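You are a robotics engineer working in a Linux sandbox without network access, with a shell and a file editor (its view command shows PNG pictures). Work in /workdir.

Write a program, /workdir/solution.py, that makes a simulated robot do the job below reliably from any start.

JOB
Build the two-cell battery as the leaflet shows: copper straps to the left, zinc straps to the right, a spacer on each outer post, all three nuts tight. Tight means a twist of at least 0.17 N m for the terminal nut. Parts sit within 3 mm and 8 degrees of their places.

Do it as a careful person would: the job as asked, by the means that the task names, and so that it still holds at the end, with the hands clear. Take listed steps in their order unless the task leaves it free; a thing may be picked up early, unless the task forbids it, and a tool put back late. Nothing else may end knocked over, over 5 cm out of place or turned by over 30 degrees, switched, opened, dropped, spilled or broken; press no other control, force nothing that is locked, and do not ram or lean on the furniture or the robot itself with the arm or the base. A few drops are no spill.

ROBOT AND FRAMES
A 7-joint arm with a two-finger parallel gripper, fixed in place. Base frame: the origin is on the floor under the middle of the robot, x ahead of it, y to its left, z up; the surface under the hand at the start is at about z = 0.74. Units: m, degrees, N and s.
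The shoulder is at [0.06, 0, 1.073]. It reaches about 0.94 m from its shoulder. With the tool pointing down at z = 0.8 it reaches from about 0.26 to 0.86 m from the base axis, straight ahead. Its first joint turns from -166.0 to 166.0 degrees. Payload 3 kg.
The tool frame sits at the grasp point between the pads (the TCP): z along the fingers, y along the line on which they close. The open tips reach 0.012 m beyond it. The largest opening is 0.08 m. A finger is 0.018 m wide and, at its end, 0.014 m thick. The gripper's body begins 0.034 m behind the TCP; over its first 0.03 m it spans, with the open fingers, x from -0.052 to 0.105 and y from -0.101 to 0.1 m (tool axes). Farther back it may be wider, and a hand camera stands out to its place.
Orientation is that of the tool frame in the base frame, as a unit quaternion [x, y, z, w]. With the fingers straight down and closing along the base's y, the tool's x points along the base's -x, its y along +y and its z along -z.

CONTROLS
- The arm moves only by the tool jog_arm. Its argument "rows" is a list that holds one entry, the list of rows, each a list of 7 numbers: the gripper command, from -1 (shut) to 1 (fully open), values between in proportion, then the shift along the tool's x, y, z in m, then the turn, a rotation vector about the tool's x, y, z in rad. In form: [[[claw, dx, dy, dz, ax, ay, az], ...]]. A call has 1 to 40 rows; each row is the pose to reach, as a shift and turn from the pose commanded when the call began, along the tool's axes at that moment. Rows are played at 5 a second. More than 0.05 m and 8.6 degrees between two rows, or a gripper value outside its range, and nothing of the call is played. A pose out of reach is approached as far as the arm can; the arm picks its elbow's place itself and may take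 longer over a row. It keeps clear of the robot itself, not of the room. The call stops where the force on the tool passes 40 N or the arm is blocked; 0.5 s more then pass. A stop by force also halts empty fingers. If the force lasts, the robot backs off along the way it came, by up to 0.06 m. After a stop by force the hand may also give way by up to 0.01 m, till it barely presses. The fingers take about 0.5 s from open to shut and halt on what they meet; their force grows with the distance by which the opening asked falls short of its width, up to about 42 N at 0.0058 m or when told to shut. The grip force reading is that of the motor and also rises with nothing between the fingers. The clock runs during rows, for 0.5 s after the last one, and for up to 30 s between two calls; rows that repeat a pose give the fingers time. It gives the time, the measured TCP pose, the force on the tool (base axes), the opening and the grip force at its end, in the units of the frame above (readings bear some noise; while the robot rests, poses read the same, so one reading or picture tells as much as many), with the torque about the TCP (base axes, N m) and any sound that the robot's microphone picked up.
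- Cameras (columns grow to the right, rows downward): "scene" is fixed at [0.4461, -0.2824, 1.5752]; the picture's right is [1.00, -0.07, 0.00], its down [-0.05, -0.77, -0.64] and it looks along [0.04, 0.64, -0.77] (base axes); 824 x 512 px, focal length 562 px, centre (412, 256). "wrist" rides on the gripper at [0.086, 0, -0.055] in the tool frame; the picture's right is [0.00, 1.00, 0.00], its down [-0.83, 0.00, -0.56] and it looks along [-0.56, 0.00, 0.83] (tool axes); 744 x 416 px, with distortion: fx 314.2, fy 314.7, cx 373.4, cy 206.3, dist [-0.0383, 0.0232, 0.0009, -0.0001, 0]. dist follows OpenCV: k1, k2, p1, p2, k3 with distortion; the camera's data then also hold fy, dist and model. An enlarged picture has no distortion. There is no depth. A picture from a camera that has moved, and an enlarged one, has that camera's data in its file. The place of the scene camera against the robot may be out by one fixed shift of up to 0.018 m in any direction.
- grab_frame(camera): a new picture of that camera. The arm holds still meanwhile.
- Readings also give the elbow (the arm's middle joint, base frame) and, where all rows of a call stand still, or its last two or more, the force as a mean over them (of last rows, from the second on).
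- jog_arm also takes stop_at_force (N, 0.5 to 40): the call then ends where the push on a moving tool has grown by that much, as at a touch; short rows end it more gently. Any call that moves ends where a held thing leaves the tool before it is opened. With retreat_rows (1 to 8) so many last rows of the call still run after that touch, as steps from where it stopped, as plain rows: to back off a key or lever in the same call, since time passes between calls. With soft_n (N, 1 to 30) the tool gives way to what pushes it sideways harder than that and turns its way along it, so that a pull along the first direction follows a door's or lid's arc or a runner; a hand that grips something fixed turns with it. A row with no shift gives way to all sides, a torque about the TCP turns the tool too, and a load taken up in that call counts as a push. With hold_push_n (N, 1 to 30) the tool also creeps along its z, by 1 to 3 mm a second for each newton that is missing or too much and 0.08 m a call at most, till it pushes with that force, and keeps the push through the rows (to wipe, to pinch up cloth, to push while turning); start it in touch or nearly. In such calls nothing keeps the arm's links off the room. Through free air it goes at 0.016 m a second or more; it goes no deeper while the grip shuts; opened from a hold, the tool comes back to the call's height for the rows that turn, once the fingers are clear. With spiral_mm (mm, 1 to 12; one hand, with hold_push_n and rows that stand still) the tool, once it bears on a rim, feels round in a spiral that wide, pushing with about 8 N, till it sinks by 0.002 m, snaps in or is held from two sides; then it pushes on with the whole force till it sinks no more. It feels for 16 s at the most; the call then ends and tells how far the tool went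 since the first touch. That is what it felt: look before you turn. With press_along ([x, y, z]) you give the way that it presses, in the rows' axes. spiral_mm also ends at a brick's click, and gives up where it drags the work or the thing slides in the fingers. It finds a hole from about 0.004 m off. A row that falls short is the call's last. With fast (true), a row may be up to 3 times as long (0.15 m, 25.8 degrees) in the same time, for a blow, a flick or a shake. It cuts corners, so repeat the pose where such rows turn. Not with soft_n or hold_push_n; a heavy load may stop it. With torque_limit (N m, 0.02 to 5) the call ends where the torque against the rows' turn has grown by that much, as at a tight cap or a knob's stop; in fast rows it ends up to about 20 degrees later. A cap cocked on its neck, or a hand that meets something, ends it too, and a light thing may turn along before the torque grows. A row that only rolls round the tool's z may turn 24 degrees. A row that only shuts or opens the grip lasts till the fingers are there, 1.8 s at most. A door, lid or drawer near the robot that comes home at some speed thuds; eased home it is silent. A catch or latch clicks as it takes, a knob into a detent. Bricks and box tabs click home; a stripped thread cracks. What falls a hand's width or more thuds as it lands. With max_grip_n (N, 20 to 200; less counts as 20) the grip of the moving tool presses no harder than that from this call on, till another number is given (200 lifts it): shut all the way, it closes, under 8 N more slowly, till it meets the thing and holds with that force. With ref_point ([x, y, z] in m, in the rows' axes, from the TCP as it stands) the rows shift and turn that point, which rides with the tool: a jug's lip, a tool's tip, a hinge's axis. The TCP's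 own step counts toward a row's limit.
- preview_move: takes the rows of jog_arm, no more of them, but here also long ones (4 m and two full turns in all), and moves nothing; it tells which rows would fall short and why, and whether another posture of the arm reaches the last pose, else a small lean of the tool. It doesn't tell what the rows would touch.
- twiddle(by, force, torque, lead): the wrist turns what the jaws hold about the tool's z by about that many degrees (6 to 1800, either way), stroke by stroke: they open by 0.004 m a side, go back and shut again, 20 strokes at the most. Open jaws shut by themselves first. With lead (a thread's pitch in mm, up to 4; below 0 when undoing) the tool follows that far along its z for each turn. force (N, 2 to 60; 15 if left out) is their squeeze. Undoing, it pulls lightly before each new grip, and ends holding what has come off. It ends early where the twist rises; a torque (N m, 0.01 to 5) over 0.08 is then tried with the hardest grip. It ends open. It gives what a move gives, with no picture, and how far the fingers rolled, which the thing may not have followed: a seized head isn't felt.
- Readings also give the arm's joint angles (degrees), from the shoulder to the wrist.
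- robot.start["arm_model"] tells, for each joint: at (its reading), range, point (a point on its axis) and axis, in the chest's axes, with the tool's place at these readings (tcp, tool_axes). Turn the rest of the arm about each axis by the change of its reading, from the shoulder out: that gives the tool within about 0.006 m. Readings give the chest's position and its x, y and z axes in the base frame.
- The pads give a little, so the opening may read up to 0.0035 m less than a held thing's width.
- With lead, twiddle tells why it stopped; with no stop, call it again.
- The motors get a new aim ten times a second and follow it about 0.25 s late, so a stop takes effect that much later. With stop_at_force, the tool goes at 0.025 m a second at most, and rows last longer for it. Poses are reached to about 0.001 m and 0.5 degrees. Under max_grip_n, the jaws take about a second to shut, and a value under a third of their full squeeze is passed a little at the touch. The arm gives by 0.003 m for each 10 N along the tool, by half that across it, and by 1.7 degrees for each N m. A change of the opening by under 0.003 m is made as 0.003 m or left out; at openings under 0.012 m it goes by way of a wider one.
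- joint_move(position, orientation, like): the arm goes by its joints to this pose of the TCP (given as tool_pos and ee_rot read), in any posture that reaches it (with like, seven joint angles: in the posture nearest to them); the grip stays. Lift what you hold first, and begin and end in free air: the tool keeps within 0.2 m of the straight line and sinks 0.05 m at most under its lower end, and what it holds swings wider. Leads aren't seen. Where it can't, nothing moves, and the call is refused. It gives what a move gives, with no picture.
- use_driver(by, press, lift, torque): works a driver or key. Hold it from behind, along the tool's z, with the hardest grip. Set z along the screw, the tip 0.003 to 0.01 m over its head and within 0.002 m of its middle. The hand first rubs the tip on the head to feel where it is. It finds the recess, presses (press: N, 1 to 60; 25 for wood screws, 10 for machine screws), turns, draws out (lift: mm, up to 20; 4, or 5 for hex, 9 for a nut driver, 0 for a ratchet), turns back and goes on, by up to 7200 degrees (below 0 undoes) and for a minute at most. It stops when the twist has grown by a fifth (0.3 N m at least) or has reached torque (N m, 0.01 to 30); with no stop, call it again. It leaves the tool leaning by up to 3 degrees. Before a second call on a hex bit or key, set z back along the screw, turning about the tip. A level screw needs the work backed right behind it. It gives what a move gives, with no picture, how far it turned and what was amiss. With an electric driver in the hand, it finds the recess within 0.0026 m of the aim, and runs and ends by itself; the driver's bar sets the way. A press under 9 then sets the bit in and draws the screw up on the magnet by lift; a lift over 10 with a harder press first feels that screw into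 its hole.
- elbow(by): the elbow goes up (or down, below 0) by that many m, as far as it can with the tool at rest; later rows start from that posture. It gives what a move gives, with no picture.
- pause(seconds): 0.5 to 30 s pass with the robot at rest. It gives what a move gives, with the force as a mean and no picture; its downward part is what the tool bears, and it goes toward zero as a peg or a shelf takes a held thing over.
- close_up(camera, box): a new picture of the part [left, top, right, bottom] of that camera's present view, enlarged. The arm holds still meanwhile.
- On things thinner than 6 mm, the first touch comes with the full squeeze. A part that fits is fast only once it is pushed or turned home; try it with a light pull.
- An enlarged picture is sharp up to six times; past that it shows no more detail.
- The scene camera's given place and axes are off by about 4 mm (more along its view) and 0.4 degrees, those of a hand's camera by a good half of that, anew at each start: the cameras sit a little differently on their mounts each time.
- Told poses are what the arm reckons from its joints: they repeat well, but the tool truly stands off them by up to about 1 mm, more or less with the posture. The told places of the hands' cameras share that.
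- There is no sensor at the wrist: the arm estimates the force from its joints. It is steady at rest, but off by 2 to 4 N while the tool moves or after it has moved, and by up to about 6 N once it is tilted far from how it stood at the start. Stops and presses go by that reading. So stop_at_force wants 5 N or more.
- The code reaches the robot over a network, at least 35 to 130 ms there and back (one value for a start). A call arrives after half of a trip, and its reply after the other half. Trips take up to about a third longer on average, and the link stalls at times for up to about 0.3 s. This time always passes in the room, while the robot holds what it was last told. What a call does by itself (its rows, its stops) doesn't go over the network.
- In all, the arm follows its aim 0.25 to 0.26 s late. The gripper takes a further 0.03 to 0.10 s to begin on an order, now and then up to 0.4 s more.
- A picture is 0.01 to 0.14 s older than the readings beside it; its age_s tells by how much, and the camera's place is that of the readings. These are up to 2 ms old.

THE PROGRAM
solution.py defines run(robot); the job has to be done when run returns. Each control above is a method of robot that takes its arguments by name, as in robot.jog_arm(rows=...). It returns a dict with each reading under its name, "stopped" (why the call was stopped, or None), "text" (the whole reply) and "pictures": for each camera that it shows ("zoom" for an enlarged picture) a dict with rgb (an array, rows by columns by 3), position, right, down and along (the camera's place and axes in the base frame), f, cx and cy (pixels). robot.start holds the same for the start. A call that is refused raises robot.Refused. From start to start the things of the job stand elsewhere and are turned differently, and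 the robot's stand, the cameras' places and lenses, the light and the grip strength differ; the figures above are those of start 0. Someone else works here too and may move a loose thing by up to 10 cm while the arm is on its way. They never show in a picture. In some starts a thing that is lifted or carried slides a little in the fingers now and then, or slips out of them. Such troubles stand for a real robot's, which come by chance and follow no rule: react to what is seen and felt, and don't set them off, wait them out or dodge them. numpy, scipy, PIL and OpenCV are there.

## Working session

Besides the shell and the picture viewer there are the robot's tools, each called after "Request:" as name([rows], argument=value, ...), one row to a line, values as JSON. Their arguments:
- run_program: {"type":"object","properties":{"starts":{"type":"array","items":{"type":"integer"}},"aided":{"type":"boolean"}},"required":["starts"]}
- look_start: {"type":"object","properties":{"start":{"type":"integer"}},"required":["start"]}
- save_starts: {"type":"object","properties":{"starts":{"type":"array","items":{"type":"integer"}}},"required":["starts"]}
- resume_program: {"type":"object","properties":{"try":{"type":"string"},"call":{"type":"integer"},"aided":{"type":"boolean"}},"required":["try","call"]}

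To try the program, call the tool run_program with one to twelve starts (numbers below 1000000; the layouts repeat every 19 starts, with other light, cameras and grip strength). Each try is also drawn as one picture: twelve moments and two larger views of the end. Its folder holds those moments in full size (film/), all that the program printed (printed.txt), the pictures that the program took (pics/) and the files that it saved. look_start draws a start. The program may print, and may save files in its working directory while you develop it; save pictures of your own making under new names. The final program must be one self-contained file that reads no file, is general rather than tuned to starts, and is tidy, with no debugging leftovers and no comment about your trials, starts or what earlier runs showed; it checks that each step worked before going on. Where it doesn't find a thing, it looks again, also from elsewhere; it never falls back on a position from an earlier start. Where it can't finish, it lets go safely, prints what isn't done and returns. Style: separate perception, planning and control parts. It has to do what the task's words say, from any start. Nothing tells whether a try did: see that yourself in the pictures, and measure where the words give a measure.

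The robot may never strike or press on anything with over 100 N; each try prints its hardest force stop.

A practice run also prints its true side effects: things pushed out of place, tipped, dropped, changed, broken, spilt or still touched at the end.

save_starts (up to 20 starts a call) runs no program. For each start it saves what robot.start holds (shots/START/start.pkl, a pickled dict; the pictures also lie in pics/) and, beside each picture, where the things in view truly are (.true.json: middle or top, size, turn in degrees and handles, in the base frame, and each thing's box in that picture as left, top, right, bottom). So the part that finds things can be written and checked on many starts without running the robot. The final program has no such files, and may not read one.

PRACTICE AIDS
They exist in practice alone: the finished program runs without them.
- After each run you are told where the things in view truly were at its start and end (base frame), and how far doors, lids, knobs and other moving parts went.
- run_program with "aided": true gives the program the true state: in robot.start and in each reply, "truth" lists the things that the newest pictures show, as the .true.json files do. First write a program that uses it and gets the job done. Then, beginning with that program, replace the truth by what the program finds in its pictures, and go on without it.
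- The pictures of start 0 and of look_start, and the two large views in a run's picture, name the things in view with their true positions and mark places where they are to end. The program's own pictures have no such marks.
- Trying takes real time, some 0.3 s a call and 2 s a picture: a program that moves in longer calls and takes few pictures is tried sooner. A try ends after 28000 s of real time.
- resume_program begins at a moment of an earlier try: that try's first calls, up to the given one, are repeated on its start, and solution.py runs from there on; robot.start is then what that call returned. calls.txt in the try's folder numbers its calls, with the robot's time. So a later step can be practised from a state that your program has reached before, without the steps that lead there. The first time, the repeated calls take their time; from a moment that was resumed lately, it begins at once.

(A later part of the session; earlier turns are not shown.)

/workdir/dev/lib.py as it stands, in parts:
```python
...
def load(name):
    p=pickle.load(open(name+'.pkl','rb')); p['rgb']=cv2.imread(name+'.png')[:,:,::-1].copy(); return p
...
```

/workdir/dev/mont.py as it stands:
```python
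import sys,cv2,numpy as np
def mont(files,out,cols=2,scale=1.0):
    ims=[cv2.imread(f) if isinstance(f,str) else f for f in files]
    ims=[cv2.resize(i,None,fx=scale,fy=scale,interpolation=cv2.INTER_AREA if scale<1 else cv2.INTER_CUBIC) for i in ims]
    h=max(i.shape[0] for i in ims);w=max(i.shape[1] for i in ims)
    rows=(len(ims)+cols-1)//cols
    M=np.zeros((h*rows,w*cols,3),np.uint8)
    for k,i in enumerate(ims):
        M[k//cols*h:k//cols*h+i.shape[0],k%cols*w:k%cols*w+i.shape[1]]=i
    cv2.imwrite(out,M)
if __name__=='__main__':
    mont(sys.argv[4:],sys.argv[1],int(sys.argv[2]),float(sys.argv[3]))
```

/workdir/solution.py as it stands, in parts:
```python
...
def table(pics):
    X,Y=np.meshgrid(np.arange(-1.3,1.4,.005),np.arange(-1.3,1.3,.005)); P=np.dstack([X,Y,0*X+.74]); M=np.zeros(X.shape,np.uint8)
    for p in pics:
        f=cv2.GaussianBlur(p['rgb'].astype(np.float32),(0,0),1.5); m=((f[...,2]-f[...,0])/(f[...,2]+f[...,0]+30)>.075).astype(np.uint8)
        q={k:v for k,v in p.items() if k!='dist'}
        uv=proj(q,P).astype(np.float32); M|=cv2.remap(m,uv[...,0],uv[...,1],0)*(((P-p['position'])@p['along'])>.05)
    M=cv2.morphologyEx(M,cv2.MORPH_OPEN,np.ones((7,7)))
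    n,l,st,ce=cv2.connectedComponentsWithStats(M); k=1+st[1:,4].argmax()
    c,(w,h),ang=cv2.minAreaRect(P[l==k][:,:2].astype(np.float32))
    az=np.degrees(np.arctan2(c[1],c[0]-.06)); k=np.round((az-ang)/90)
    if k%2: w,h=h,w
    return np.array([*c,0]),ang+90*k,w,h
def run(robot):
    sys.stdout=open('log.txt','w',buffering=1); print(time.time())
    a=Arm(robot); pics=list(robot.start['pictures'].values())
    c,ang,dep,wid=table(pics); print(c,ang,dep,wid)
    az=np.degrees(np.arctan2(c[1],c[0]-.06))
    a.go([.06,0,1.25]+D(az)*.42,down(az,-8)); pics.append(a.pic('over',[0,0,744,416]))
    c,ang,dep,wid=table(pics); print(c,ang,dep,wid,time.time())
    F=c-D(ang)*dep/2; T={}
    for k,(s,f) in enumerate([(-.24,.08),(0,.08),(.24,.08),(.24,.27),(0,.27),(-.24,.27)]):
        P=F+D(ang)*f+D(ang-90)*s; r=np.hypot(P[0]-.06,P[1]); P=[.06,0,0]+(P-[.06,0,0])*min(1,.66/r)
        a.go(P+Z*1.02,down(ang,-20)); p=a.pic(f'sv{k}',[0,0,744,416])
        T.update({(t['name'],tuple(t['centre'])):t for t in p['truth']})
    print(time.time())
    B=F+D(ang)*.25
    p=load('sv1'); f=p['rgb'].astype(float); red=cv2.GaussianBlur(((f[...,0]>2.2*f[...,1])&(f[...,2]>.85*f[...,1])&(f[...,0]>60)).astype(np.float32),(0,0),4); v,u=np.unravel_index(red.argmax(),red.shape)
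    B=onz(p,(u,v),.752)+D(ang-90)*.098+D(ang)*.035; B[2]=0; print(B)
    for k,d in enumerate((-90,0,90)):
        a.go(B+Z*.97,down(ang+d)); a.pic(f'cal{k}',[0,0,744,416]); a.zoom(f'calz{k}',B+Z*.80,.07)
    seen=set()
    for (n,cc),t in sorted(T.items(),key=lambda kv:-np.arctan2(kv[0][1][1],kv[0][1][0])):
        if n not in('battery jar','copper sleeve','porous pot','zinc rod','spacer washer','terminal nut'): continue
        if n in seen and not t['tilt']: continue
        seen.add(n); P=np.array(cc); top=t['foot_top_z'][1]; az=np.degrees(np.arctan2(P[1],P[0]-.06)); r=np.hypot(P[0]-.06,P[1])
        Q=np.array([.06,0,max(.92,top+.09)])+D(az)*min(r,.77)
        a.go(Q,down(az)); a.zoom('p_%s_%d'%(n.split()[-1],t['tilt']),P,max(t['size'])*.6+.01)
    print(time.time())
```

View /tmp/a.png

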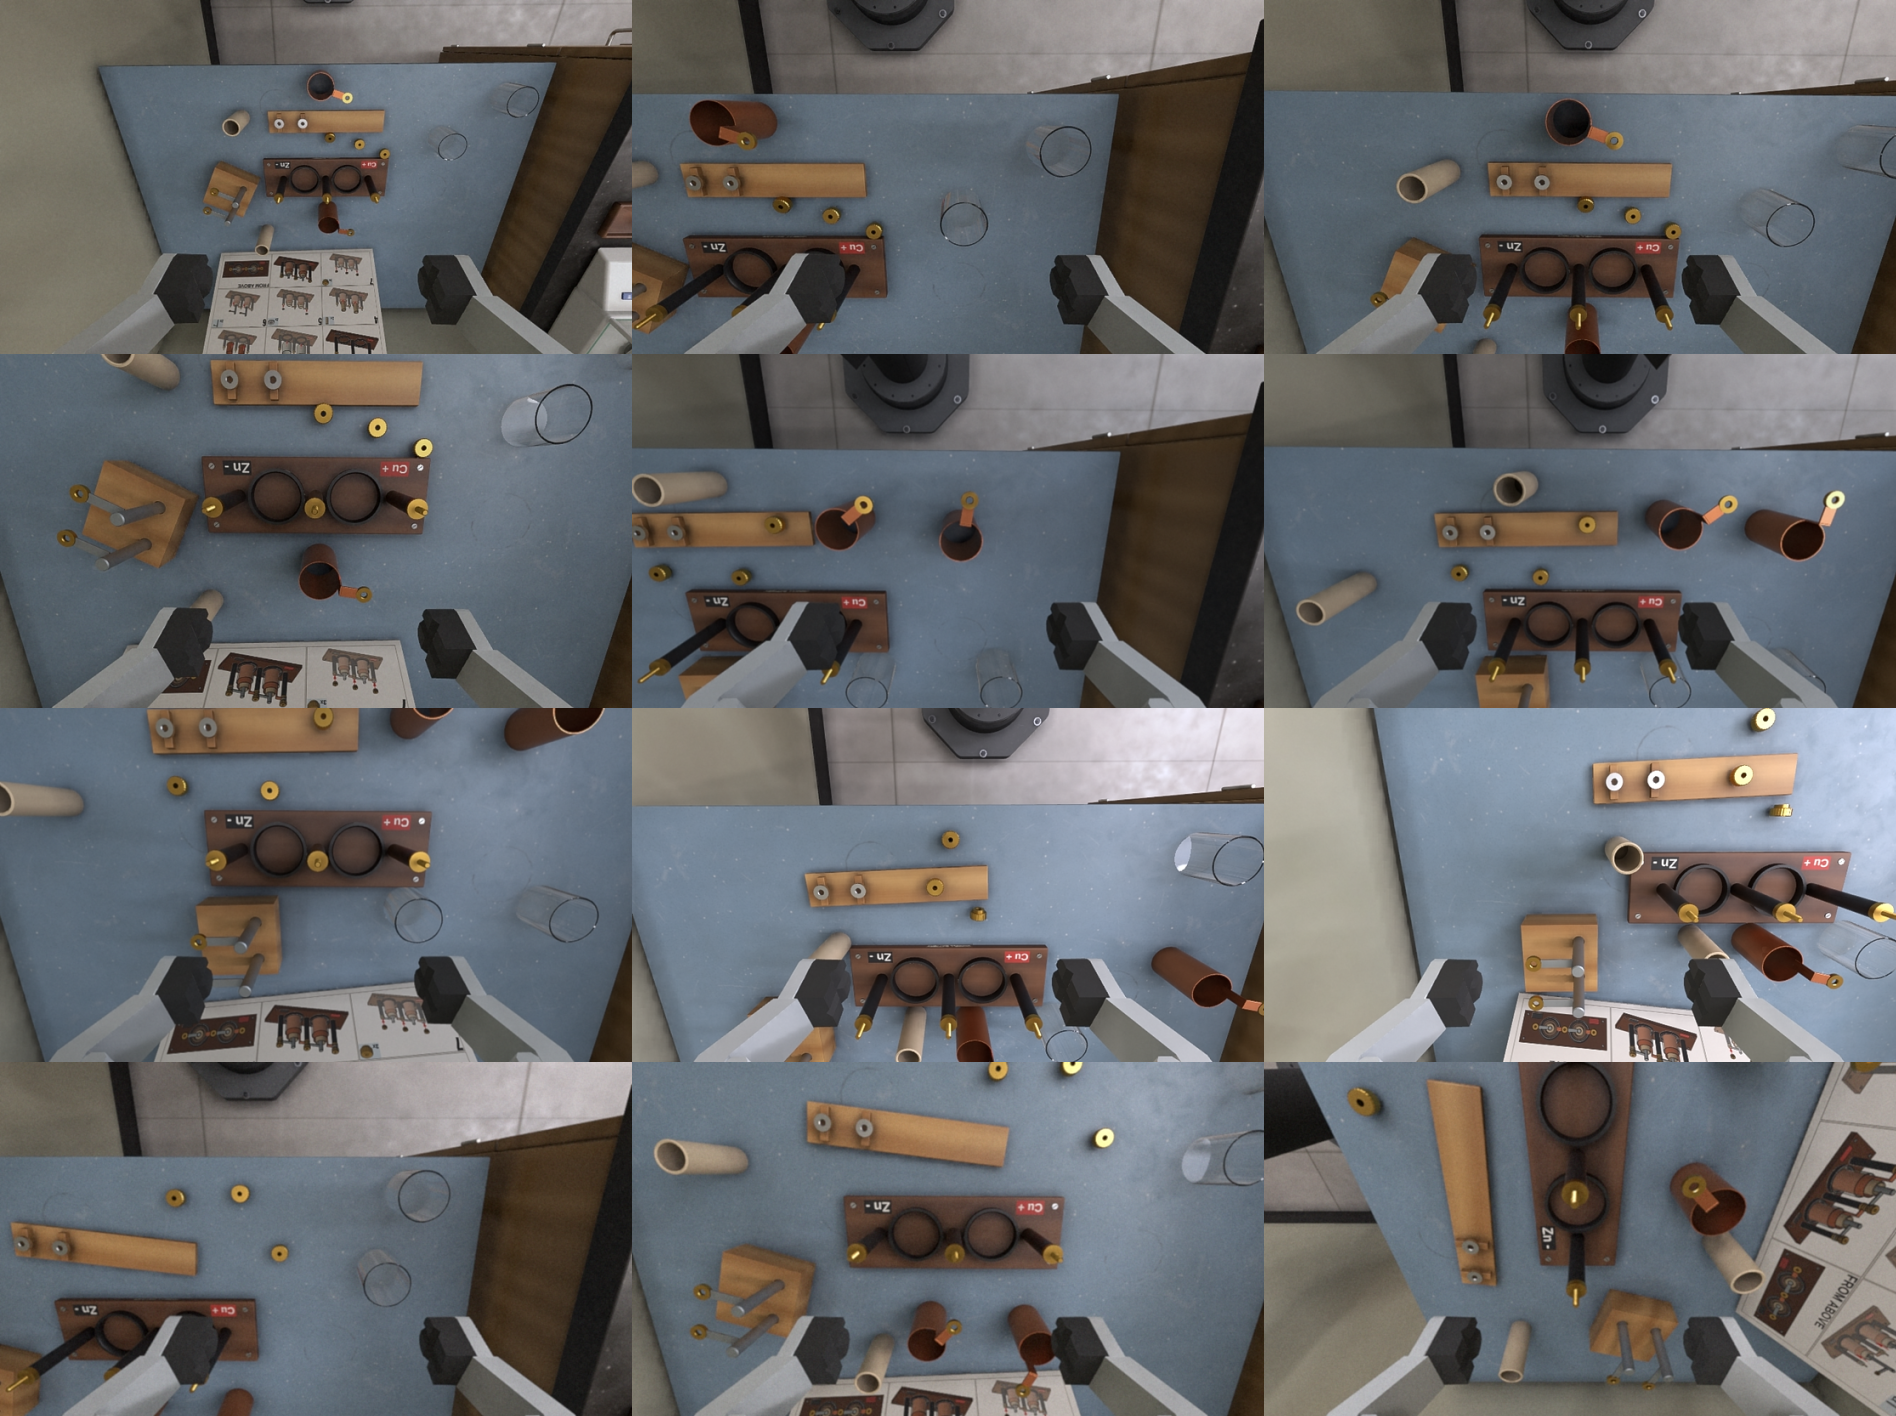

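View /tmp/b.png

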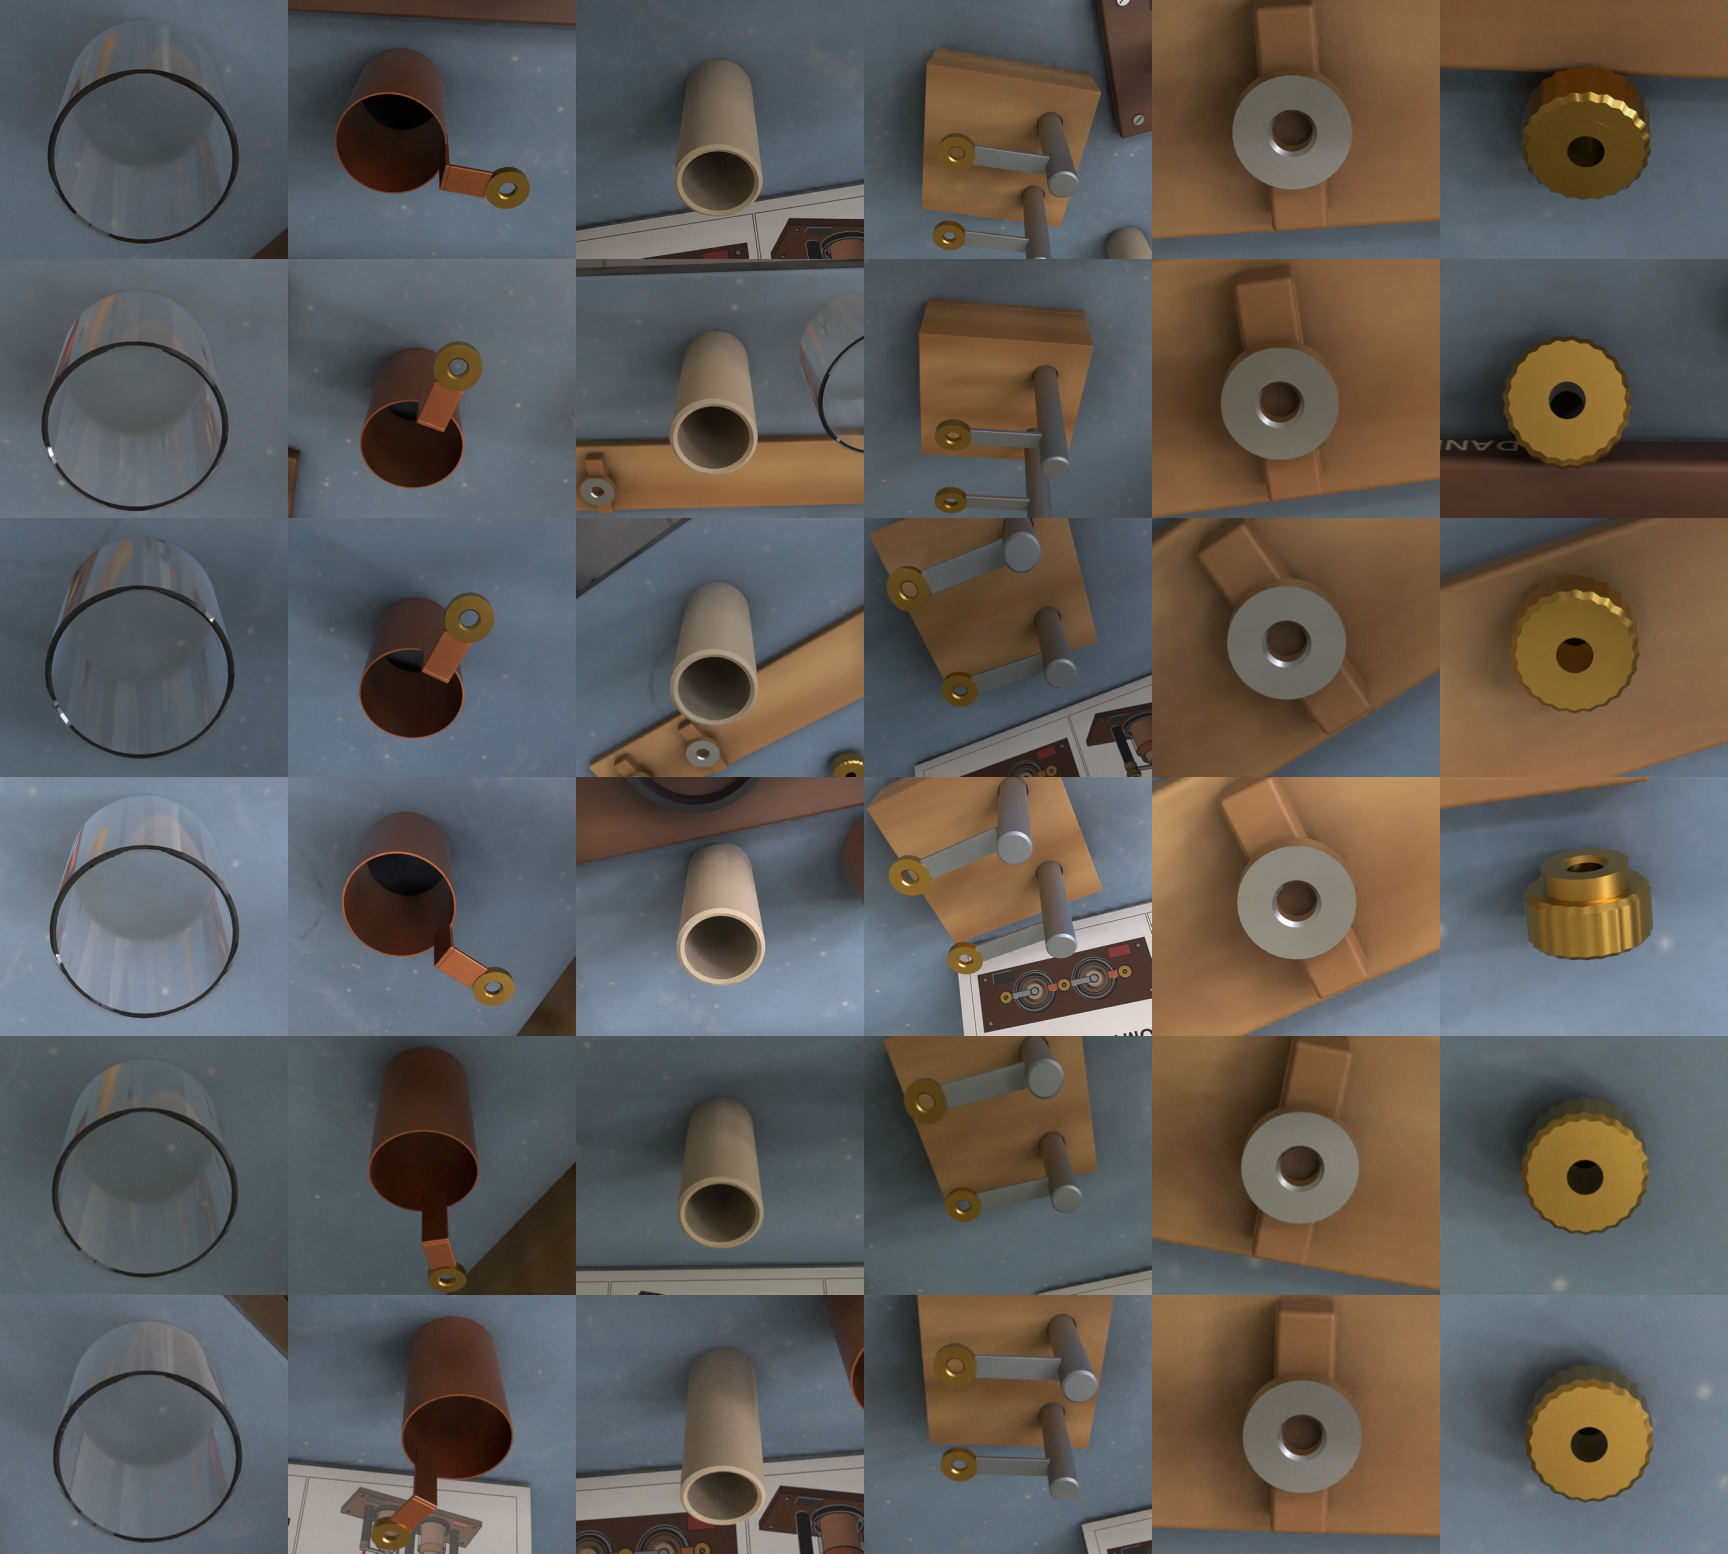

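```bash
cd /workdir
mkdir -p dev/src; cat > dev/src/10_geometry.py <<'E'
"""Builds the two-cell battery: jars, copper sleeves, pots, spacers, zinc rods, nuts.

Every thing is described by a few tubes and boxes. Perception matches the edges of
these shapes to pictures of the wrist camera, planning picks grasps and regrasps that
keep the hand clear of them, and control carries the moves out and checks each step.
Lengths are in metres, angles in degrees, poses are 4 x 4 matrices.
"""
import itertools
from dataclasses import dataclass, field
from functools import cached_property

import cv2
import numpy as np
from scipy.optimize import least_squares
from scipy.spatial.transform import Rotation

# ======================================================================================
# Geometry
# ======================================================================================

EX, EY, UP = np.eye(3)


def unit(v):
    return v / np.maximum(np.linalg.norm(v, axis=-1, keepdims=True), 1e-12)


def heading(angle):
    a = np.radians(angle)
    return np.stack([np.cos(a), np.sin(a), np.zeros_like(a)], axis=-1)


def bearing(v):
    return np.degrees(np.arctan2(v[..., 1], v[..., 0]))


def wrap(angle, middle=0.0):
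    return (angle - middle + 180.0) % 360.0 - 180.0 + middle


def turn(axis, angle):
    """Rotation matrices about an axis, for one angle or an array of them."""
    return Rotation.from_rotvec(np.multiply.outer(np.radians(angle), axis)).as_matrix()


def pose(position=(0.0, 0.0, 0.0), rotation=np.eye(3)):
    position, rotation = np.asarray(position, float), np.asarray(rotation, float)
    T = np.zeros(np.broadcast_shapes(position.shape[:-1], rotation.shape[:-2]) + (4, 4))
    T[..., :3, :3], T[..., :3, 3], T[..., 3, 3] = rotation, position, 1.0
    return T


def invert(T):
    return np.linalg.inv(T)


def apply(T, points):
    """Points (n, 3), or one point, carried by one pose or by a stack of poses."""
    points = np.asarray(points, T.dtype)
    if points.ndim == 1:
        return T[..., :3, :3] @ points + T[..., :3, 3]
    return points @ np.swapaxes(T[..., :3, :3], -1, -2) + T[..., None, :3, 3]


def shifted(T, offset):
    return pose(T[..., :3, 3] + offset, T[..., :3, :3])


def at_height(T, z):
    return shifted(T, UP * (z - T[2, 3]))


def lean(T):
    """Angle between the z axis of a pose and the upward direction."""
    return np.degrees(np.arccos(np.clip(T[..., 2, 2], -1.0, 1.0)))


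def span(a, b):
    return np.linalg.norm((np.asarray(a) - b)[..., :2], axis=-1)


def grid(*axes):
    return np.stack(np.meshgrid(*axes, indexing="ij"), axis=-1).reshape(-1, len(axes))


def steps(low, high, step):
    return np.linspace(low, high, int(np.ceil((high - low) / step - 1e-9)) + 1)


E
cat > dev/src/20_shapes.py <<'E'
# ======================================================================================
# The shapes of the kit
# ======================================================================================

@dataclass
class Tube:
    """Upright tube, or a solid cylinder if it has no bore. A floor closes the bore."""
    material: str
    radius: float
    low: float
    high: float
    bore: float = 0.0
    floor: float = 0.0
    x: float = 0.0
    bevel: float = 0.0

    def distance(self, p):
        """Signed distance to the outer hull."""
        side = np.hypot(p[..., 0] - self.x, p[..., 1]) - self.radius
        end = np.maximum(self.low - p[..., 2], p[..., 2] - self.high)
        outside = np.hypot(np.maximum(side, 0), np.maximum(end, 0))
        return outside + np.minimum(np.maximum(side, end), 0)

    def hides(self, p):
        if self.material == "glass":
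            return np.zeros(p.shape[:-1], bool)
        r, z = np.hypot(p[..., 0] - self.x, p[..., 1]), p[..., 2]
        wall = (r > self.bore) | (z < self.low + self.floor)
        return wall & (r < self.radius) & (z > self.low) & (z < self.high)

    def ring(self, radius, z, count):
        out = heading(np.arange(count) * 360.0 / count)
        return out * radius + [self.x, 0.0, z], out

    def edges(self, step):
        """Rows of point, tangent and the normals of the two faces that meet there."""
        rows = []
        for z, face in ((self.high, UP), (self.low, -UP)):
            is_open = self.bore and (face[2] > 0 or not self.floor)
            rims = [(self.radius - self.bevel, z, 1, 0)]
            rims += [(self.bore, z, 1, 0)] if is_open else []
            rims += [(self.radius, z - face[2] * self.bevel, 0, 1)] if self.bevel else []
            for radius, level, on_face, on_side in rims:
                p, out = self.ring(radius, level, max(12, int(6.3 * radius / step)))
                flat = np.broadcast_to(face, p.shape)
                first = flat if on_face else unit(flat + out)
                plain = radius == self.radius
                second = out if on_side or plain else first
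                rows.append(np.stack([p, np.cross(UP, out), first, second], axis=1))
        return np.concatenate(rows)

    def outline(self, eye, step):
        """The two lines along which the side is seen edge-on, for one eye or many."""
        to_eye = (eye - [self.x, 0.0, 0.0]) * [1, 1, 0]
        far = np.maximum(np.linalg.norm(to_eye, axis=-1, keepdims=True), 1e-6)
        c = np.minimum(self.radius / far, 1.0)
        toward, across = to_eye / far * c, np.cross(UP, to_eye / far) * np.sqrt(1 - c * c)
        count = int((self.high - self.low) / step)
        z = self.low + (self.high - self.low) * (np.arange(count) + 0.5) / max(count, 1)
        axis = np.outer(z, UP) + [self.x, 0.0, 0.0]
        return np.concatenate([axis + self.radius * (toward + s * across)[..., None, :]
                               for s in (1, -1)], axis=-2)

    def faces(self, step):
        """Rows of point and normal, spread over the outside."""
        rows = []
        if self.radius - self.bore > 0.004:
            for z, face in ((self.high, UP), (self.low, -UP)):
                p, _ = self.ring((self.radius + self.bore) / 2, z, 6)
                rows.append(np.stack([p, np.broadcast_to(face, p.shape)], axis=1))
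        count = int((self.high - self.low) / step)
        for k in range(count):
            z = self.low + (self.high - self.low) * (k + 0.5) / count
            rows.append(np.stack(self.ring(self.radius, z, 6), axis=1))
        return np.concatenate(rows) if rows else np.zeros((0, 2, 3))

    def hull(self, step):
        count = max(8, int(6.3 * self.radius / step))
        return np.concatenate([self.ring(self.radius, z, count)[0]
                               for z in steps(self.low, self.high, step)])


@dataclass
class Box:
    material: str
    low: tuple
    high: tuple

    def distance(self, p):
        q = np.maximum(np.subtract(self.low, p), np.subtract(p, self.high))
        return np.linalg.norm(np.maximum(q, 0), axis=-1) + np.minimum(q.max(axis=-1), 0)

    def hides(self, p):
        return ((p > self.low) & (p < self.high)).all(axis=-1)

    def edges(self, step):
        rows, axes = [], np.eye(3)
        for a, sb, sc in itertools.product(range(3), (-1, 1), (-1, 1)):
            b, c = (a + 1) % 3, (a + 2) % 3
            count = int((self.high[a] - self.low[a]) / step)
            for k in range(count):
                p = np.where(sb * axes[b] + sc * axes[c] > 0, self.high, self.low)
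                p[a] += (self.high[a] - self.low[a]) * (k + 0.5) / count
                rows.append([p, axes[a], sb * axes[b], sc * axes[c]])
        return np.array(rows).reshape(-1, 4, 3)

    def outline(self, eye, step):
        return np.zeros(eye.shape[:-1] + (0, 3))

    def faces(self, step):
        size = np.subtract(self.high, self.low)
        thin = size.argmin()
        counts = np.where(np.arange(3) == thin, 1, np.clip(size / step, 1, 4).astype(int))
        p = self.low + size * grid(*[(np.arange(n) + 0.5) / n for n in counts])
        normal = np.broadcast_to(np.eye(3)[thin], p.shape)
        return np.concatenate([np.stack([p + s * normal * size / 2, s * normal], axis=1)
                               for s in (1, -1)])

    def hull(self, step):
        p = grid(*[steps(a, b, step) for a, b in zip(self.low, self.high)])
        return p[self.distance(p) > -1e-6]


@dataclass(eq=False)
class Shape:
    """A rigid thing: origin under its axis, z up, x toward its strap if it has one.

    The first piece is the body. Fine edges are sampled at the given step.
    """
    name: str
    pieces: list
    step: float
    lug: Tube = None

    @property
    def body(self):
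        return self.pieces[0]

    @cached_property
    def middle(self):
        if isinstance(self.body, Tube):
            return UP * (self.body.low + self.body.high) / 2
        return np.add(self.body.low, self.body.high) / 2

    @cached_property
    def hull(self):
        return np.concatenate([piece.hull(4 * self.step) for piece in self.pieces])

    @cached_property
    def size(self):
        return np.linalg.norm(self.hull - self.middle, axis=1).max()

    @cached_property
    def fine_edges(self):
        return self.exposed(np.concatenate([p.edges(self.step) for p in self.pieces]))

    @cached_property
    def coarse_edges(self):
        return self.exposed(np.concatenate([p.edges(4 * self.step) for p in self.pieces]))

    @cached_property
    def patches(self):
        """For each material, points on the outside with their normals."""
        found = {}
        for piece in self.pieces:
            found.setdefault(piece.material, []).append(piece.faces(10 * self.step))
        return {m: self.exposed(np.concatenate(rows)) for m, rows in found.items()}

    def exposed(self, rows):
        return rows[~self.hides(rows[:, 0] + 2e-4 * (rows[:, -1] + rows[:, -2] * (
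            rows.shape[1] > 2)))]

    def hides(self, p):
        return np.any([piece.hides(p) for piece in self.pieces], axis=0)

    def distance(self, p):
        return np.min([piece.distance(p) for piece in self.pieces], axis=0)


def lug_at(top):
    return Tube("brass", 0.009, top - 0.004, top, bore=0.0042, x=STRAP_REACH)


TABLE_Z = 0.74
POST_PITCH, STRAP_REACH = 0.100, 0.050
BASE_TOP, SEAT_TOP, FLANGE_TOP, STUD_TOP = 0.012, 0.022, 0.102, 0.122

SLEEVE_LUG, ROD_LUG = lug_at(0.090), lug_at(0.090)
JAR = Shape("jar", [Tube("glass", 0.0295, 0.0, 0.058, bore=0.0275, floor=0.004)], 0.002)
SLEEVE = Shape("copper sleeve", [
    Tube("copper", 0.0245, 0.0, 0.070, bore=0.0235),
    Box("copper", (0.0235, -0.006, 0.070), (0.0250, 0.006, 0.0885)),
    Box("copper", (0.0235, -0.006, 0.0870), (0.0420, 0.006, 0.0885)),
    SLEEVE_LUG], 0.0015, lug=SLEEVE_LUG)
POT = Shape("porous pot", [Tube("clay", 0.017, 0.0, 0.082, bore=0.014, floor=0.004)], 0.0015)
ROD = Shape("zinc rod", [
    Tube("steel", 0.007, 0.0, 0.105, bevel=0.001),
    Box("steel", (0.006, -0.005, 0.0873), (0.042, 0.005, 0.0887)),
    ROD_LUG], 0.0012, lug=ROD_LUG)
SPACER = Shape("spacer", [Tube("steel", 0.010, 0.0, 0.004, bore=0.0042)], 0.0008)
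NUT = Shape("nut", [
    Tube("brass", 0.0113, 0.004, 0.014, bore=0.0033, bevel=0.0009),
    Tube("brass", 0.008, 0.0, 0.004, bore=0.0033)], 0.0008)

POST_PIECES = [Tube("brass", 0.010, FLANGE_TOP - 0.004, FLANGE_TOP),
               Tube("brass", 0.003, FLANGE_TOP, STUD_TOP, bevel=0.001),
               Tube("black", 0.009, BASE_TOP, FLANGE_TOP - 0.004)]
POST = Shape("post", POST_PIECES, 0.0008)
BASE = Shape("base", [
    Box("dark wood", (-0.145, -0.050, 0.0), (0.145, 0.050, BASE_TOP)),
    Box("red", (-0.114, -0.043, BASE_TOP), (-0.082, -0.027, BASE_TOP + 0.0002)),
    *[Tube("black", 0.036, BASE_TOP, SEAT_TOP, bore=0.032, x=x) for x in (-0.05, 0.05)],
    *[Tube(t.material, t.radius, t.low, t.high, x=x * POST_PITCH, bevel=t.bevel)
      for t in POST_PIECES for x in (-1, 0, 1)]], 0.002)
BOARD = Shape("parts board", [
    Box("wood", (-0.125, -0.024, 0.0), (0.125, 0.024, 0.008)),
    *[Box("wood", (x - 0.005, -0.020, 0.008), (x + 0.005, 0.020, 0.016))
      for x in (0.05, 0.10)]], 0.003)
BLOCK = Shape("rod block", [Box("wood", (-0.05, -0.05, 0.0), (0.05, 0.05, 0.04))], 0.003)


E
cat > dev/src/30_vision.py <<'E'
# ======================================================================================
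# Perception: pictures, and matching shapes to them
# ======================================================================================

# Materials as middle and spread of log(R/G), log(B/G), under the light in which the
# table top has the colour TABLE_TINT.
TABLE_TINT = np.array([-0.22, 0.14])
TINTS = {
    "table": (-0.22, 0.14, 0.10, 0.10),
    "brass": (0.27, -1.00, 0.16, 0.40),
    "copper": (0.62, -0.38, 0.25, 0.22),
    "clay": (0.10, -0.22, 0.10, 0.14),
    "steel": (-0.02, -0.02, 0.10, 0.12),
    "wood": (0.34, -0.55, 0.12, 0.20),
    "dark wood": (0.42, -0.20, 0.18, 0.14),
    "red": (1.05, 0.00, 0.35, 0.18),
    "paper": (0.02, -0.02, 0.07, 0.07),
}
DIRECTIONS = 8


class Camera:
    """What has been learnt about the wrist camera: its seat and its colour cast."""

    def __init__(self):
        self.seat = pose()
        self.cast = np.zeros(2)


class View:
    """One undistorted picture. Hidden marks the pixels that the fingers cover."""

    def __init__(self, picture, camera, fingers=()):
        self.rgb = np.asarray(picture["rgb"], np.uint8)
        axes = np.column_stack([picture["right"], picture["down"], picture["along"]])
        self.told = pose(picture["position"], Rotation.from_matrix(axes).as_matrix())
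        self.f = float(picture["f"])
        self.centre = np.array([picture["cx"], picture["cy"]], np.float32) - 0.5
        self.camera = camera
        self.height, self.width = self.rgb.shape[:2]
        self.hidden = np.zeros((self.height, self.width), np.uint8)
        for corners in fingers:
            uv = np.clip(self.project(corners)[0], -1e4, 1e4).astype(np.int32)
            cv2.fillConvexPoly(self.hidden, cv2.convexHull(uv), 1)
        self.maps = {}

    @property
    def pose(self):
        return self.told @ self.camera.seat

    @property
    def eye(self):
        return self.pose[:3, 3]

    def pixels(self, local):
        depth = np.maximum(local[..., 2], 1e-3)
        return local[..., :2] * (self.f / depth)[..., None] + self.centre, depth

    def project(self, points):
        return self.pixels(apply(invert(self.pose), points))

    def cells(self, uv):
        """Flat pixel indices, and whether the scene shows there."""
        u, v = np.rint(uv[..., 0]), np.rint(uv[..., 1])
        inside = (u >= 2) & (u < self.width - 2) & (v >= 2) & (v < self.height - 2)
        index = np.where(inside, v * self.width + u, 0).astype(np.int32)
        return index, inside & (self.hidden.ravel()[index] == 0)

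    @cached_property
    def logs(self):
        return np.log(cv2.GaussianBlur(self.rgb.astype(np.float32), (0, 0), 0.7) + 8.0)

    @cached_property
    def tint(self):
        return cv2.GaussianBlur(self.logs[..., ::2] - self.logs[..., 1:2], (0, 0), 0.7)

    @cached_property
    def slopes(self):
        """Colour gradients along u and v, in units of the picture's own noise."""
        channels = np.dstack([self.logs.mean(axis=2), self.tint])
        du, dv = (cv2.Sobel(channels, cv2.CV_32F, *d, scale=0.125) for d in ((1, 0), (0, 1)))
        noise = np.median(np.linalg.norm(du[::3, ::3], axis=2))
        return du / (2.5 * noise + 0.004), dv / (2.5 * noise + 0.004)

    def edge_strength(self, du, dv, nu, nv):
        across = np.linalg.norm(du * nu + dv * nv, axis=-1)
        along = np.linalg.norm(du * nv - dv * nu, axis=-1)
        return np.maximum(across - along, 0.0)

    def edge_map(self, spread):
        """For each direction of an edge's normal: is there one within spread pixels?"""
        if spread not in self.maps:
            disc = cv2.getStructuringElement(cv2.MORPH_ELLIPSE, (2 * spread + 1,) * 2)
            layers = []
            for nu, nv, _ in heading(np.arange(DIRECTIONS) * 180.0 / DIRECTIONS).tolist():
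                strength = self.edge_strength(*self.slopes, nu, nv)
                layer = cv2.dilate(strength ** 2 / (strength ** 2 + 4.0), disc)
                layers.append(cv2.GaussianBlur(layer, (0, 0), 0.5 * spread + 0.3) * 255)
            self.maps[spread] = np.array(layers).astype(np.uint8).reshape(DIRECTIONS, -1)
        return self.maps[spread]

    def likeness(self, material):
        """How much each pixel looks like the material, from 0 to 255."""
        if material not in self.maps:
            off = (self.tint - self.camera.cast - TINTS[material][:2]) / TINTS[material][2:]
            self.maps[material] = (255 / (1 + (off ** 2).sum(axis=2) ** 2 / 4)).astype(np.uint8)
        return self.maps[material]

    def forget(self):
        """Frees what was computed from the picture."""
        self.maps = {}
        for name in ("logs", "tint", "slopes"):
            self.__dict__.pop(name, None)


@dataclass
class Fit:
    pose: np.ndarray
    quality: float
    seen: float


def visible_edges(shape, T, view, others):
    """Points and tangents, in the base frame, of the edges that the view shows."""
    eye = apply(invert(T), view.eye)
    rows = shape.fine_edges
    rays = unit(eye - rows[:, 0])
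    rows = rows[np.einsum("nkc,nc->nk", rows[:, 2:], rays).max(axis=1) > 0.05]
    sides = np.concatenate([piece.outline(eye, shape.step) for piece in shape.pieces])
    points = apply(T, np.concatenate([rows[:, 0], sides]))
    tangents = np.concatenate([rows[:, 1], np.tile(UP, (len(sides), 1))]) @ T[:3, :3].T
    shown = view.cells(view.project(points)[0])[1]
    total = len(points)
    points, tangents = points[shown], tangents[shown]
    march = np.concatenate([np.arange(0.0012, 0.02, 0.0008), np.arange(0.02, 0.13, 0.002)])
    way = points[:, None] + unit(view.eye - points)[:, None] * march[:, None]
    free = np.ones(len(points), bool)
    for other, place in [(shape, T), *others]:
        if len(points) and np.linalg.norm(way[:, ::8] - apply(place, other.middle),
                                          axis=-1).min() < other.size + 0.01:
            free &= ~other.hides(apply(invert(place), way)).any(axis=1)
    return points[free], tangents[free], free.sum() / max(total, 1)


def edge_candidates(view, points, tangents, pivot, reach, keep=5):
    """Looks across each edge point for edges in the picture.

    Gives their offsets and weights, the size of a pixel, and how a small shift and a
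    turn about the pivot move the point across its edge. All lengths are metres there.
    """
    uv, depth = view.project(points)
    along = unit(view.project(points + 1e-4 * tangents)[0] - uv)
    normal = np.column_stack([along[:, 1], -along[:, 0]])
    pixel = depth / view.f
    slant = -np.einsum("nc,nc->n", normal, uv - view.centre) / view.f
    across = np.column_stack([normal, slant]) @ view.pose[:3, :3].T
    jacobian = np.hstack([across, np.cross(points - pivot, across)])
    half = int(np.clip(reach / np.median(pixel), 3, 90))
    offsets = np.arange(-half, half + 1, dtype=np.float32)
    where = (uv[:, None] + normal[:, None] * offsets[:, None]).astype(np.float32)
    du, dv = (cv2.remap(s, where, None, cv2.INTER_LINEAR) for s in view.slopes)
    strength = view.edge_strength(du, dv, normal[:, None, :1], normal[:, None, 1:])
    strength *= view.cells(where)[1]
    a, b, c = strength[:, :-2], strength[:, 1:-1], strength[:, 2:]
    weight = np.where((b > a) & (b >= c), b ** 2 / (b ** 2 + 2.0), 0.0)
    exact = offsets[1:-1] + np.clip(0.5 * (a - c) / np.minimum(a - 2 * b + c, -1e-6), -1, 1)
    best = np.argsort(-weight, axis=1)[:, :keep]
    return (np.take_along_axis(exact, best, 1) * pixel[:, None],
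            np.take_along_axis(weight, best, 1), pixel, jacobian)


def fit_shape(shape, guess, views, slack, reach, frame=np.eye(3), others=(), pivot=None):
    """Moves a shape till its edges lie on those of the pictures.

    Slack holds the expected errors of the guess: three shifts and three turns along the
    axes of the frame, about the pivot. Reach is how far off an edge may be at first.
    """
    pivot = shape.middle if pivot is None else pivot
    root = np.kron(np.eye(2), frame) * np.r_[slack[:3], np.radians(slack[3:])]
    prior = np.linalg.inv(root @ root.T)
    random = np.random.default_rng(0)
    T, moved, quality, seen = guess, np.zeros(6), 0.0, 0.0
    for width, starts in ((reach, 40), (reach / 2.5, 12), (reach / 6, 1), (0.0, 0)):
        centre = apply(T, pivot)
        edges = [(v, *visible_edges(shape, T, v, others)) for v in views]
        found = [edge_candidates(v, p, t, centre, width) for v, p, t, _ in edges if len(p) > 5]
        if not found:
            return Fit(guess, 0.0, 0.0)
        offset, weight, pixel, J = (np.concatenate(column) for column in zip(*found))
        sharp = np.hypot(0.6 * pixel, 0.00008)[:, None]
        if not starts:
            quality = (weight * np.exp(-0.125 * (offset / sharp) ** 2)).max(axis=1).mean()
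            seen = sum(share for *_, share in edges)
            break
        x = random.normal(size=(starts, 6)) @ root.T
        x *= np.minimum(1.0, 0.4 * width / np.sqrt(((x @ J.T) ** 2).mean(axis=1)))[:, None]
        x[0] = 0.0
        for blur in width * np.array([0.25, 0.17, 0.12, 0.08, 0.05, 0.03, 0.015, 0.0, 0.0]):
            sigma = np.hypot(sharp, blur)
            miss = offset - (x @ J.T)[..., None]
            vote = weight * np.exp(-0.5 * (miss / sigma) ** 2)
            mass = vote.sum(axis=2) + 0.15
            scale = 0.3 / (mass * sigma[:, 0] ** 2)
            H = np.einsum("kn,ni,nj->kij", (mass - 0.15) * scale, J, J, optimize=True) + prior
            g = ((vote * miss).sum(axis=2) * scale) @ J - (x + moved) @ prior
            x += np.linalg.solve(H, g[..., None])[..., 0]
        cost = 0.5 * np.einsum("ki,ij,kj->k", x + moved, prior, x + moved)
        step = x[np.argmax(0.3 * np.log(mass).sum(axis=1) - cost)]
        moved += step
        R = Rotation.from_rotvec(step[3:]).as_matrix()
        T = pose(centre + step[:3] - R @ centre, R) @ T
    return Fit(T, float(quality), float(seen))


E
cat > dev/build.py <<'E'
import glob
src=''.join(open(f).read() for f in sorted(glob.glob('/workdir/dev/src/*.py'))).rstrip()+'\n'
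open('/workdir/dev/main.py','w').write(src)
E
cat > dev/tools.py <<'E'
import sys,pickle,cv2,numpy as np,glob,time
sys.path.insert(0,'/workdir/dev')
import build
import main as M
from main import *
from mont import mont
np.set_printoptions(precision=4,suppress=True,linewidth=160)
def fingers_of(T,w):
    out=[]
    for s in(1,-1):
        for lo,hi in(((-.0095,0,-.008),(.0095,.0145,.0125)),):
            out.append(apply(T,grid([lo[0],hi[0]],s*(w/2+np.array([lo[1],hi[1]])),[lo[2],hi[2]])))
        out.append(apply(T,np.r_[grid([-.0095,.0095],s*(w/2+np.array([.005,.016])),[-.004]),grid([-.011,.011],s*(w/2+np.array([.008,.028])),[-.045])]))
    return out
def lv(name,cam):
    p=pickle.load(open(name+'.pkl','rb')); p['rgb']=cv2.imread(name+'.png')[:,:,::-1].copy()
    T=pose(p['tp'],p['tR']); v=View(p,cam,fingers_of(T,p['w'])); v.truth=p['truth']; v.tool=T; v.w=p['w']; return v
def draw(v,items,mask=True,gain=1.0):
    im=np.clip(v.rgb[:,:,::-1]*gain,0,255).astype(np.uint8).copy()
    if mask:
        cs,_=cv2.findContours(v.hidden,0,1); cv2.drawContours(im,cs,-1,(255,0,255),1)
    for shape,T in items:
        P,t,_=visible_edges(shape,T,v,())
        for u,w in v.project(P)[0]: cv2.circle(im,(int(round(u)),int(round(w))),0 if v.f<400 else 1,(0,255,0),-1)
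    return im
NAMES={'battery jar':JAR,'copper sleeve':SLEEVE,'porous pot':POT,'zinc rod':ROD,'spacer washer':SPACER,'terminal nut':NUT,'parts board':BOARD,'rod block':BLOCK}
def true_pose(t):
    s=NAMES[t['name']]; c=np.array(t['centre']); y=t['yaw']; c[2]=t['foot_top_z'][0]
    if s is SLEEVE: c=c+.01725*heading(y); y+=180
    if s is ROD: c=c-.026*heading(y)
    return s,pose(c,turn(UP,y))
E
cat > /tmp/t2.py <<'E'
import sys; sys.path.insert(0,'/workdir/dev')
from tools import *
B={1:(.4964,.4489,-45),14:(.498,.5228,-45),9:(.5652,.3753,-45),7:(.340,-.4626,-135)}
ims=[]
for s,(x,y,a) in B.items():
    cam=Camera()
    for n in('cal0','cal1','cal2','calz0','calz1','calz2','sv4'):
        v=lv(f'/workdir/runs/009_start{s}/{n}',cam); t=time.time()
        f=fit_shape(BASE,pose([x,y,.74],turn(UP,a)),[v],[.006,.006,.004,.4,.4,1],.012)
        print(s,n,f.pose[:3,3],Rotation.from_matrix(f.pose[:3,:3]).as_euler('ZYX',degrees=True),'%.2f %.2f %.1fs'%(f.quality,f.seen,time.time()-t))
        if s==9 and n in('cal1','calz1','calz0','sv4'): ims.append(draw(v,[(BASE,f.pose)]))
mont(ims,'/tmp/a.png',2,1.3)
E
python3 /tmp/t2.py
```

```text
1 cal0 [0.4919 0.452  0.7412] [-45.0834   0.1686   0.0695] 0.79 0.69 0.2s
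1 cal1 [0.4913 0.4506 0.741 ] [-45.2195   0.2573   0.0573] 0.78 0.94 0.3s
1 cal2 [0.493  0.4498 0.7421] [-45.1703   0.0445  -0.2545] 0.81 0.76 0.2s
1 calz0 [0.492  0.4518 0.7408] [-45.1422   0.0374   0.1188] 0.73 0.50 0.2s
1 calz1 [0.491  0.4502 0.7415] [-45.1888   0.4078  -0.1123] 0.68 0.85 0.2s
1 calz2 [0.4927 0.4502 0.7414] [-45.143    0.2688  -0.2902] 0.80 0.53 0.1s
1 sv4 [0.4917 0.4509 0.7416] [-45.2231   0.1988  -0.1531] 0.82 0.95 0.2s
14 cal0 [0.4951 0.5227 0.7399] [-44.7563  -0.0259   0.1536] 0.73 0.70 0.2s
14 cal1 [0.4934 0.5242 0.7398] [-44.9443   0.1055   0.279 ] 0.74 0.94 0.2s
14 cal2 [0.4925 0.5219 0.7409] [-44.8196   0.0545  -0.1555] 0.74 0.76 0.2s
14 calz0 [0.4954 0.5223 0.7396] [-44.8014  -0.2459   0.1505] 0.68 0.50 0.1s
14 calz1 [0.4931 0.524  0.7403] [-44.9253   0.2104   0.0668] 0.60 0.85 0.2s
14 calz2 [0.4921 0.5221 0.7401] [-44.8019   0.3276  -0.2365] 0.75 0.54 0.1s
14 sv4 [0.4936 0.5247 0.74  ] [-44.927    0.1273   0.1362] 0.74 0.96 0.3s
9 cal0 [0.5641 0.3813 0.7389] [-44.7299   0.435   -0.023 ] 0.85 0.69 0.2s
9 cal1 [0.5627 0.3789 0.739 ] [-44.9003   0.0202  -0.1571] 0.81 0.94 0.3s
9 cal2 [0.5652 0.3773 0.7399] [-44.8161  -0.2698  -0.0543] 0.84 0.76 0.2s
9 calz0 [0.5643 0.381  0.7387] [-44.7852   0.2294   0.0127] 0.78 0.50 0.2s
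9 calz1 [0.5625 0.3786 0.7394] [-44.8233   0.1448  -0.3378] 0.75 0.87 0.3s
9 calz2 [0.5649 0.3776 0.7391] [-44.7677  -0.0504  -0.0782] 0.84 0.54 0.2s
9 sv4 [0.5619 0.3789 0.7394] [-44.8197   0.1394  -0.4505] 0.86 0.95 0.3s
7 cal0 [ 0.3449 -0.4557  0.7387] [-134.8856    0.1886   -0.0489] 0.82 0.67 0.2s
7 cal1 [ 0.3424 -0.4578  0.7386] [-135.0193   -0.0165   -0.0132] 0.80 0.94 0.3s
7 cal2 [ 0.344  -0.4603  0.7394] [-134.9556   -0.1652   -0.0953] 0.80 0.76 0.2s
7 calz0 [ 0.3445 -0.456   0.7385] [-134.9245   -0.0092    0.0023] 0.78 0.50 0.1s
7 calz1 [ 0.342  -0.4574  0.7393] [-135.0199    0.118    -0.1933] 0.69 0.86 0.3s
7 calz2 [ 0.3444 -0.4599  0.7387] [-134.9369    0.1154   -0.1213] 0.82 0.54 0.2s
7 sv4 [ 0.3423 -0.4576  0.74  ] [-134.9771    0.0956   -0.1176] 0.84 0.95 0.2s
```

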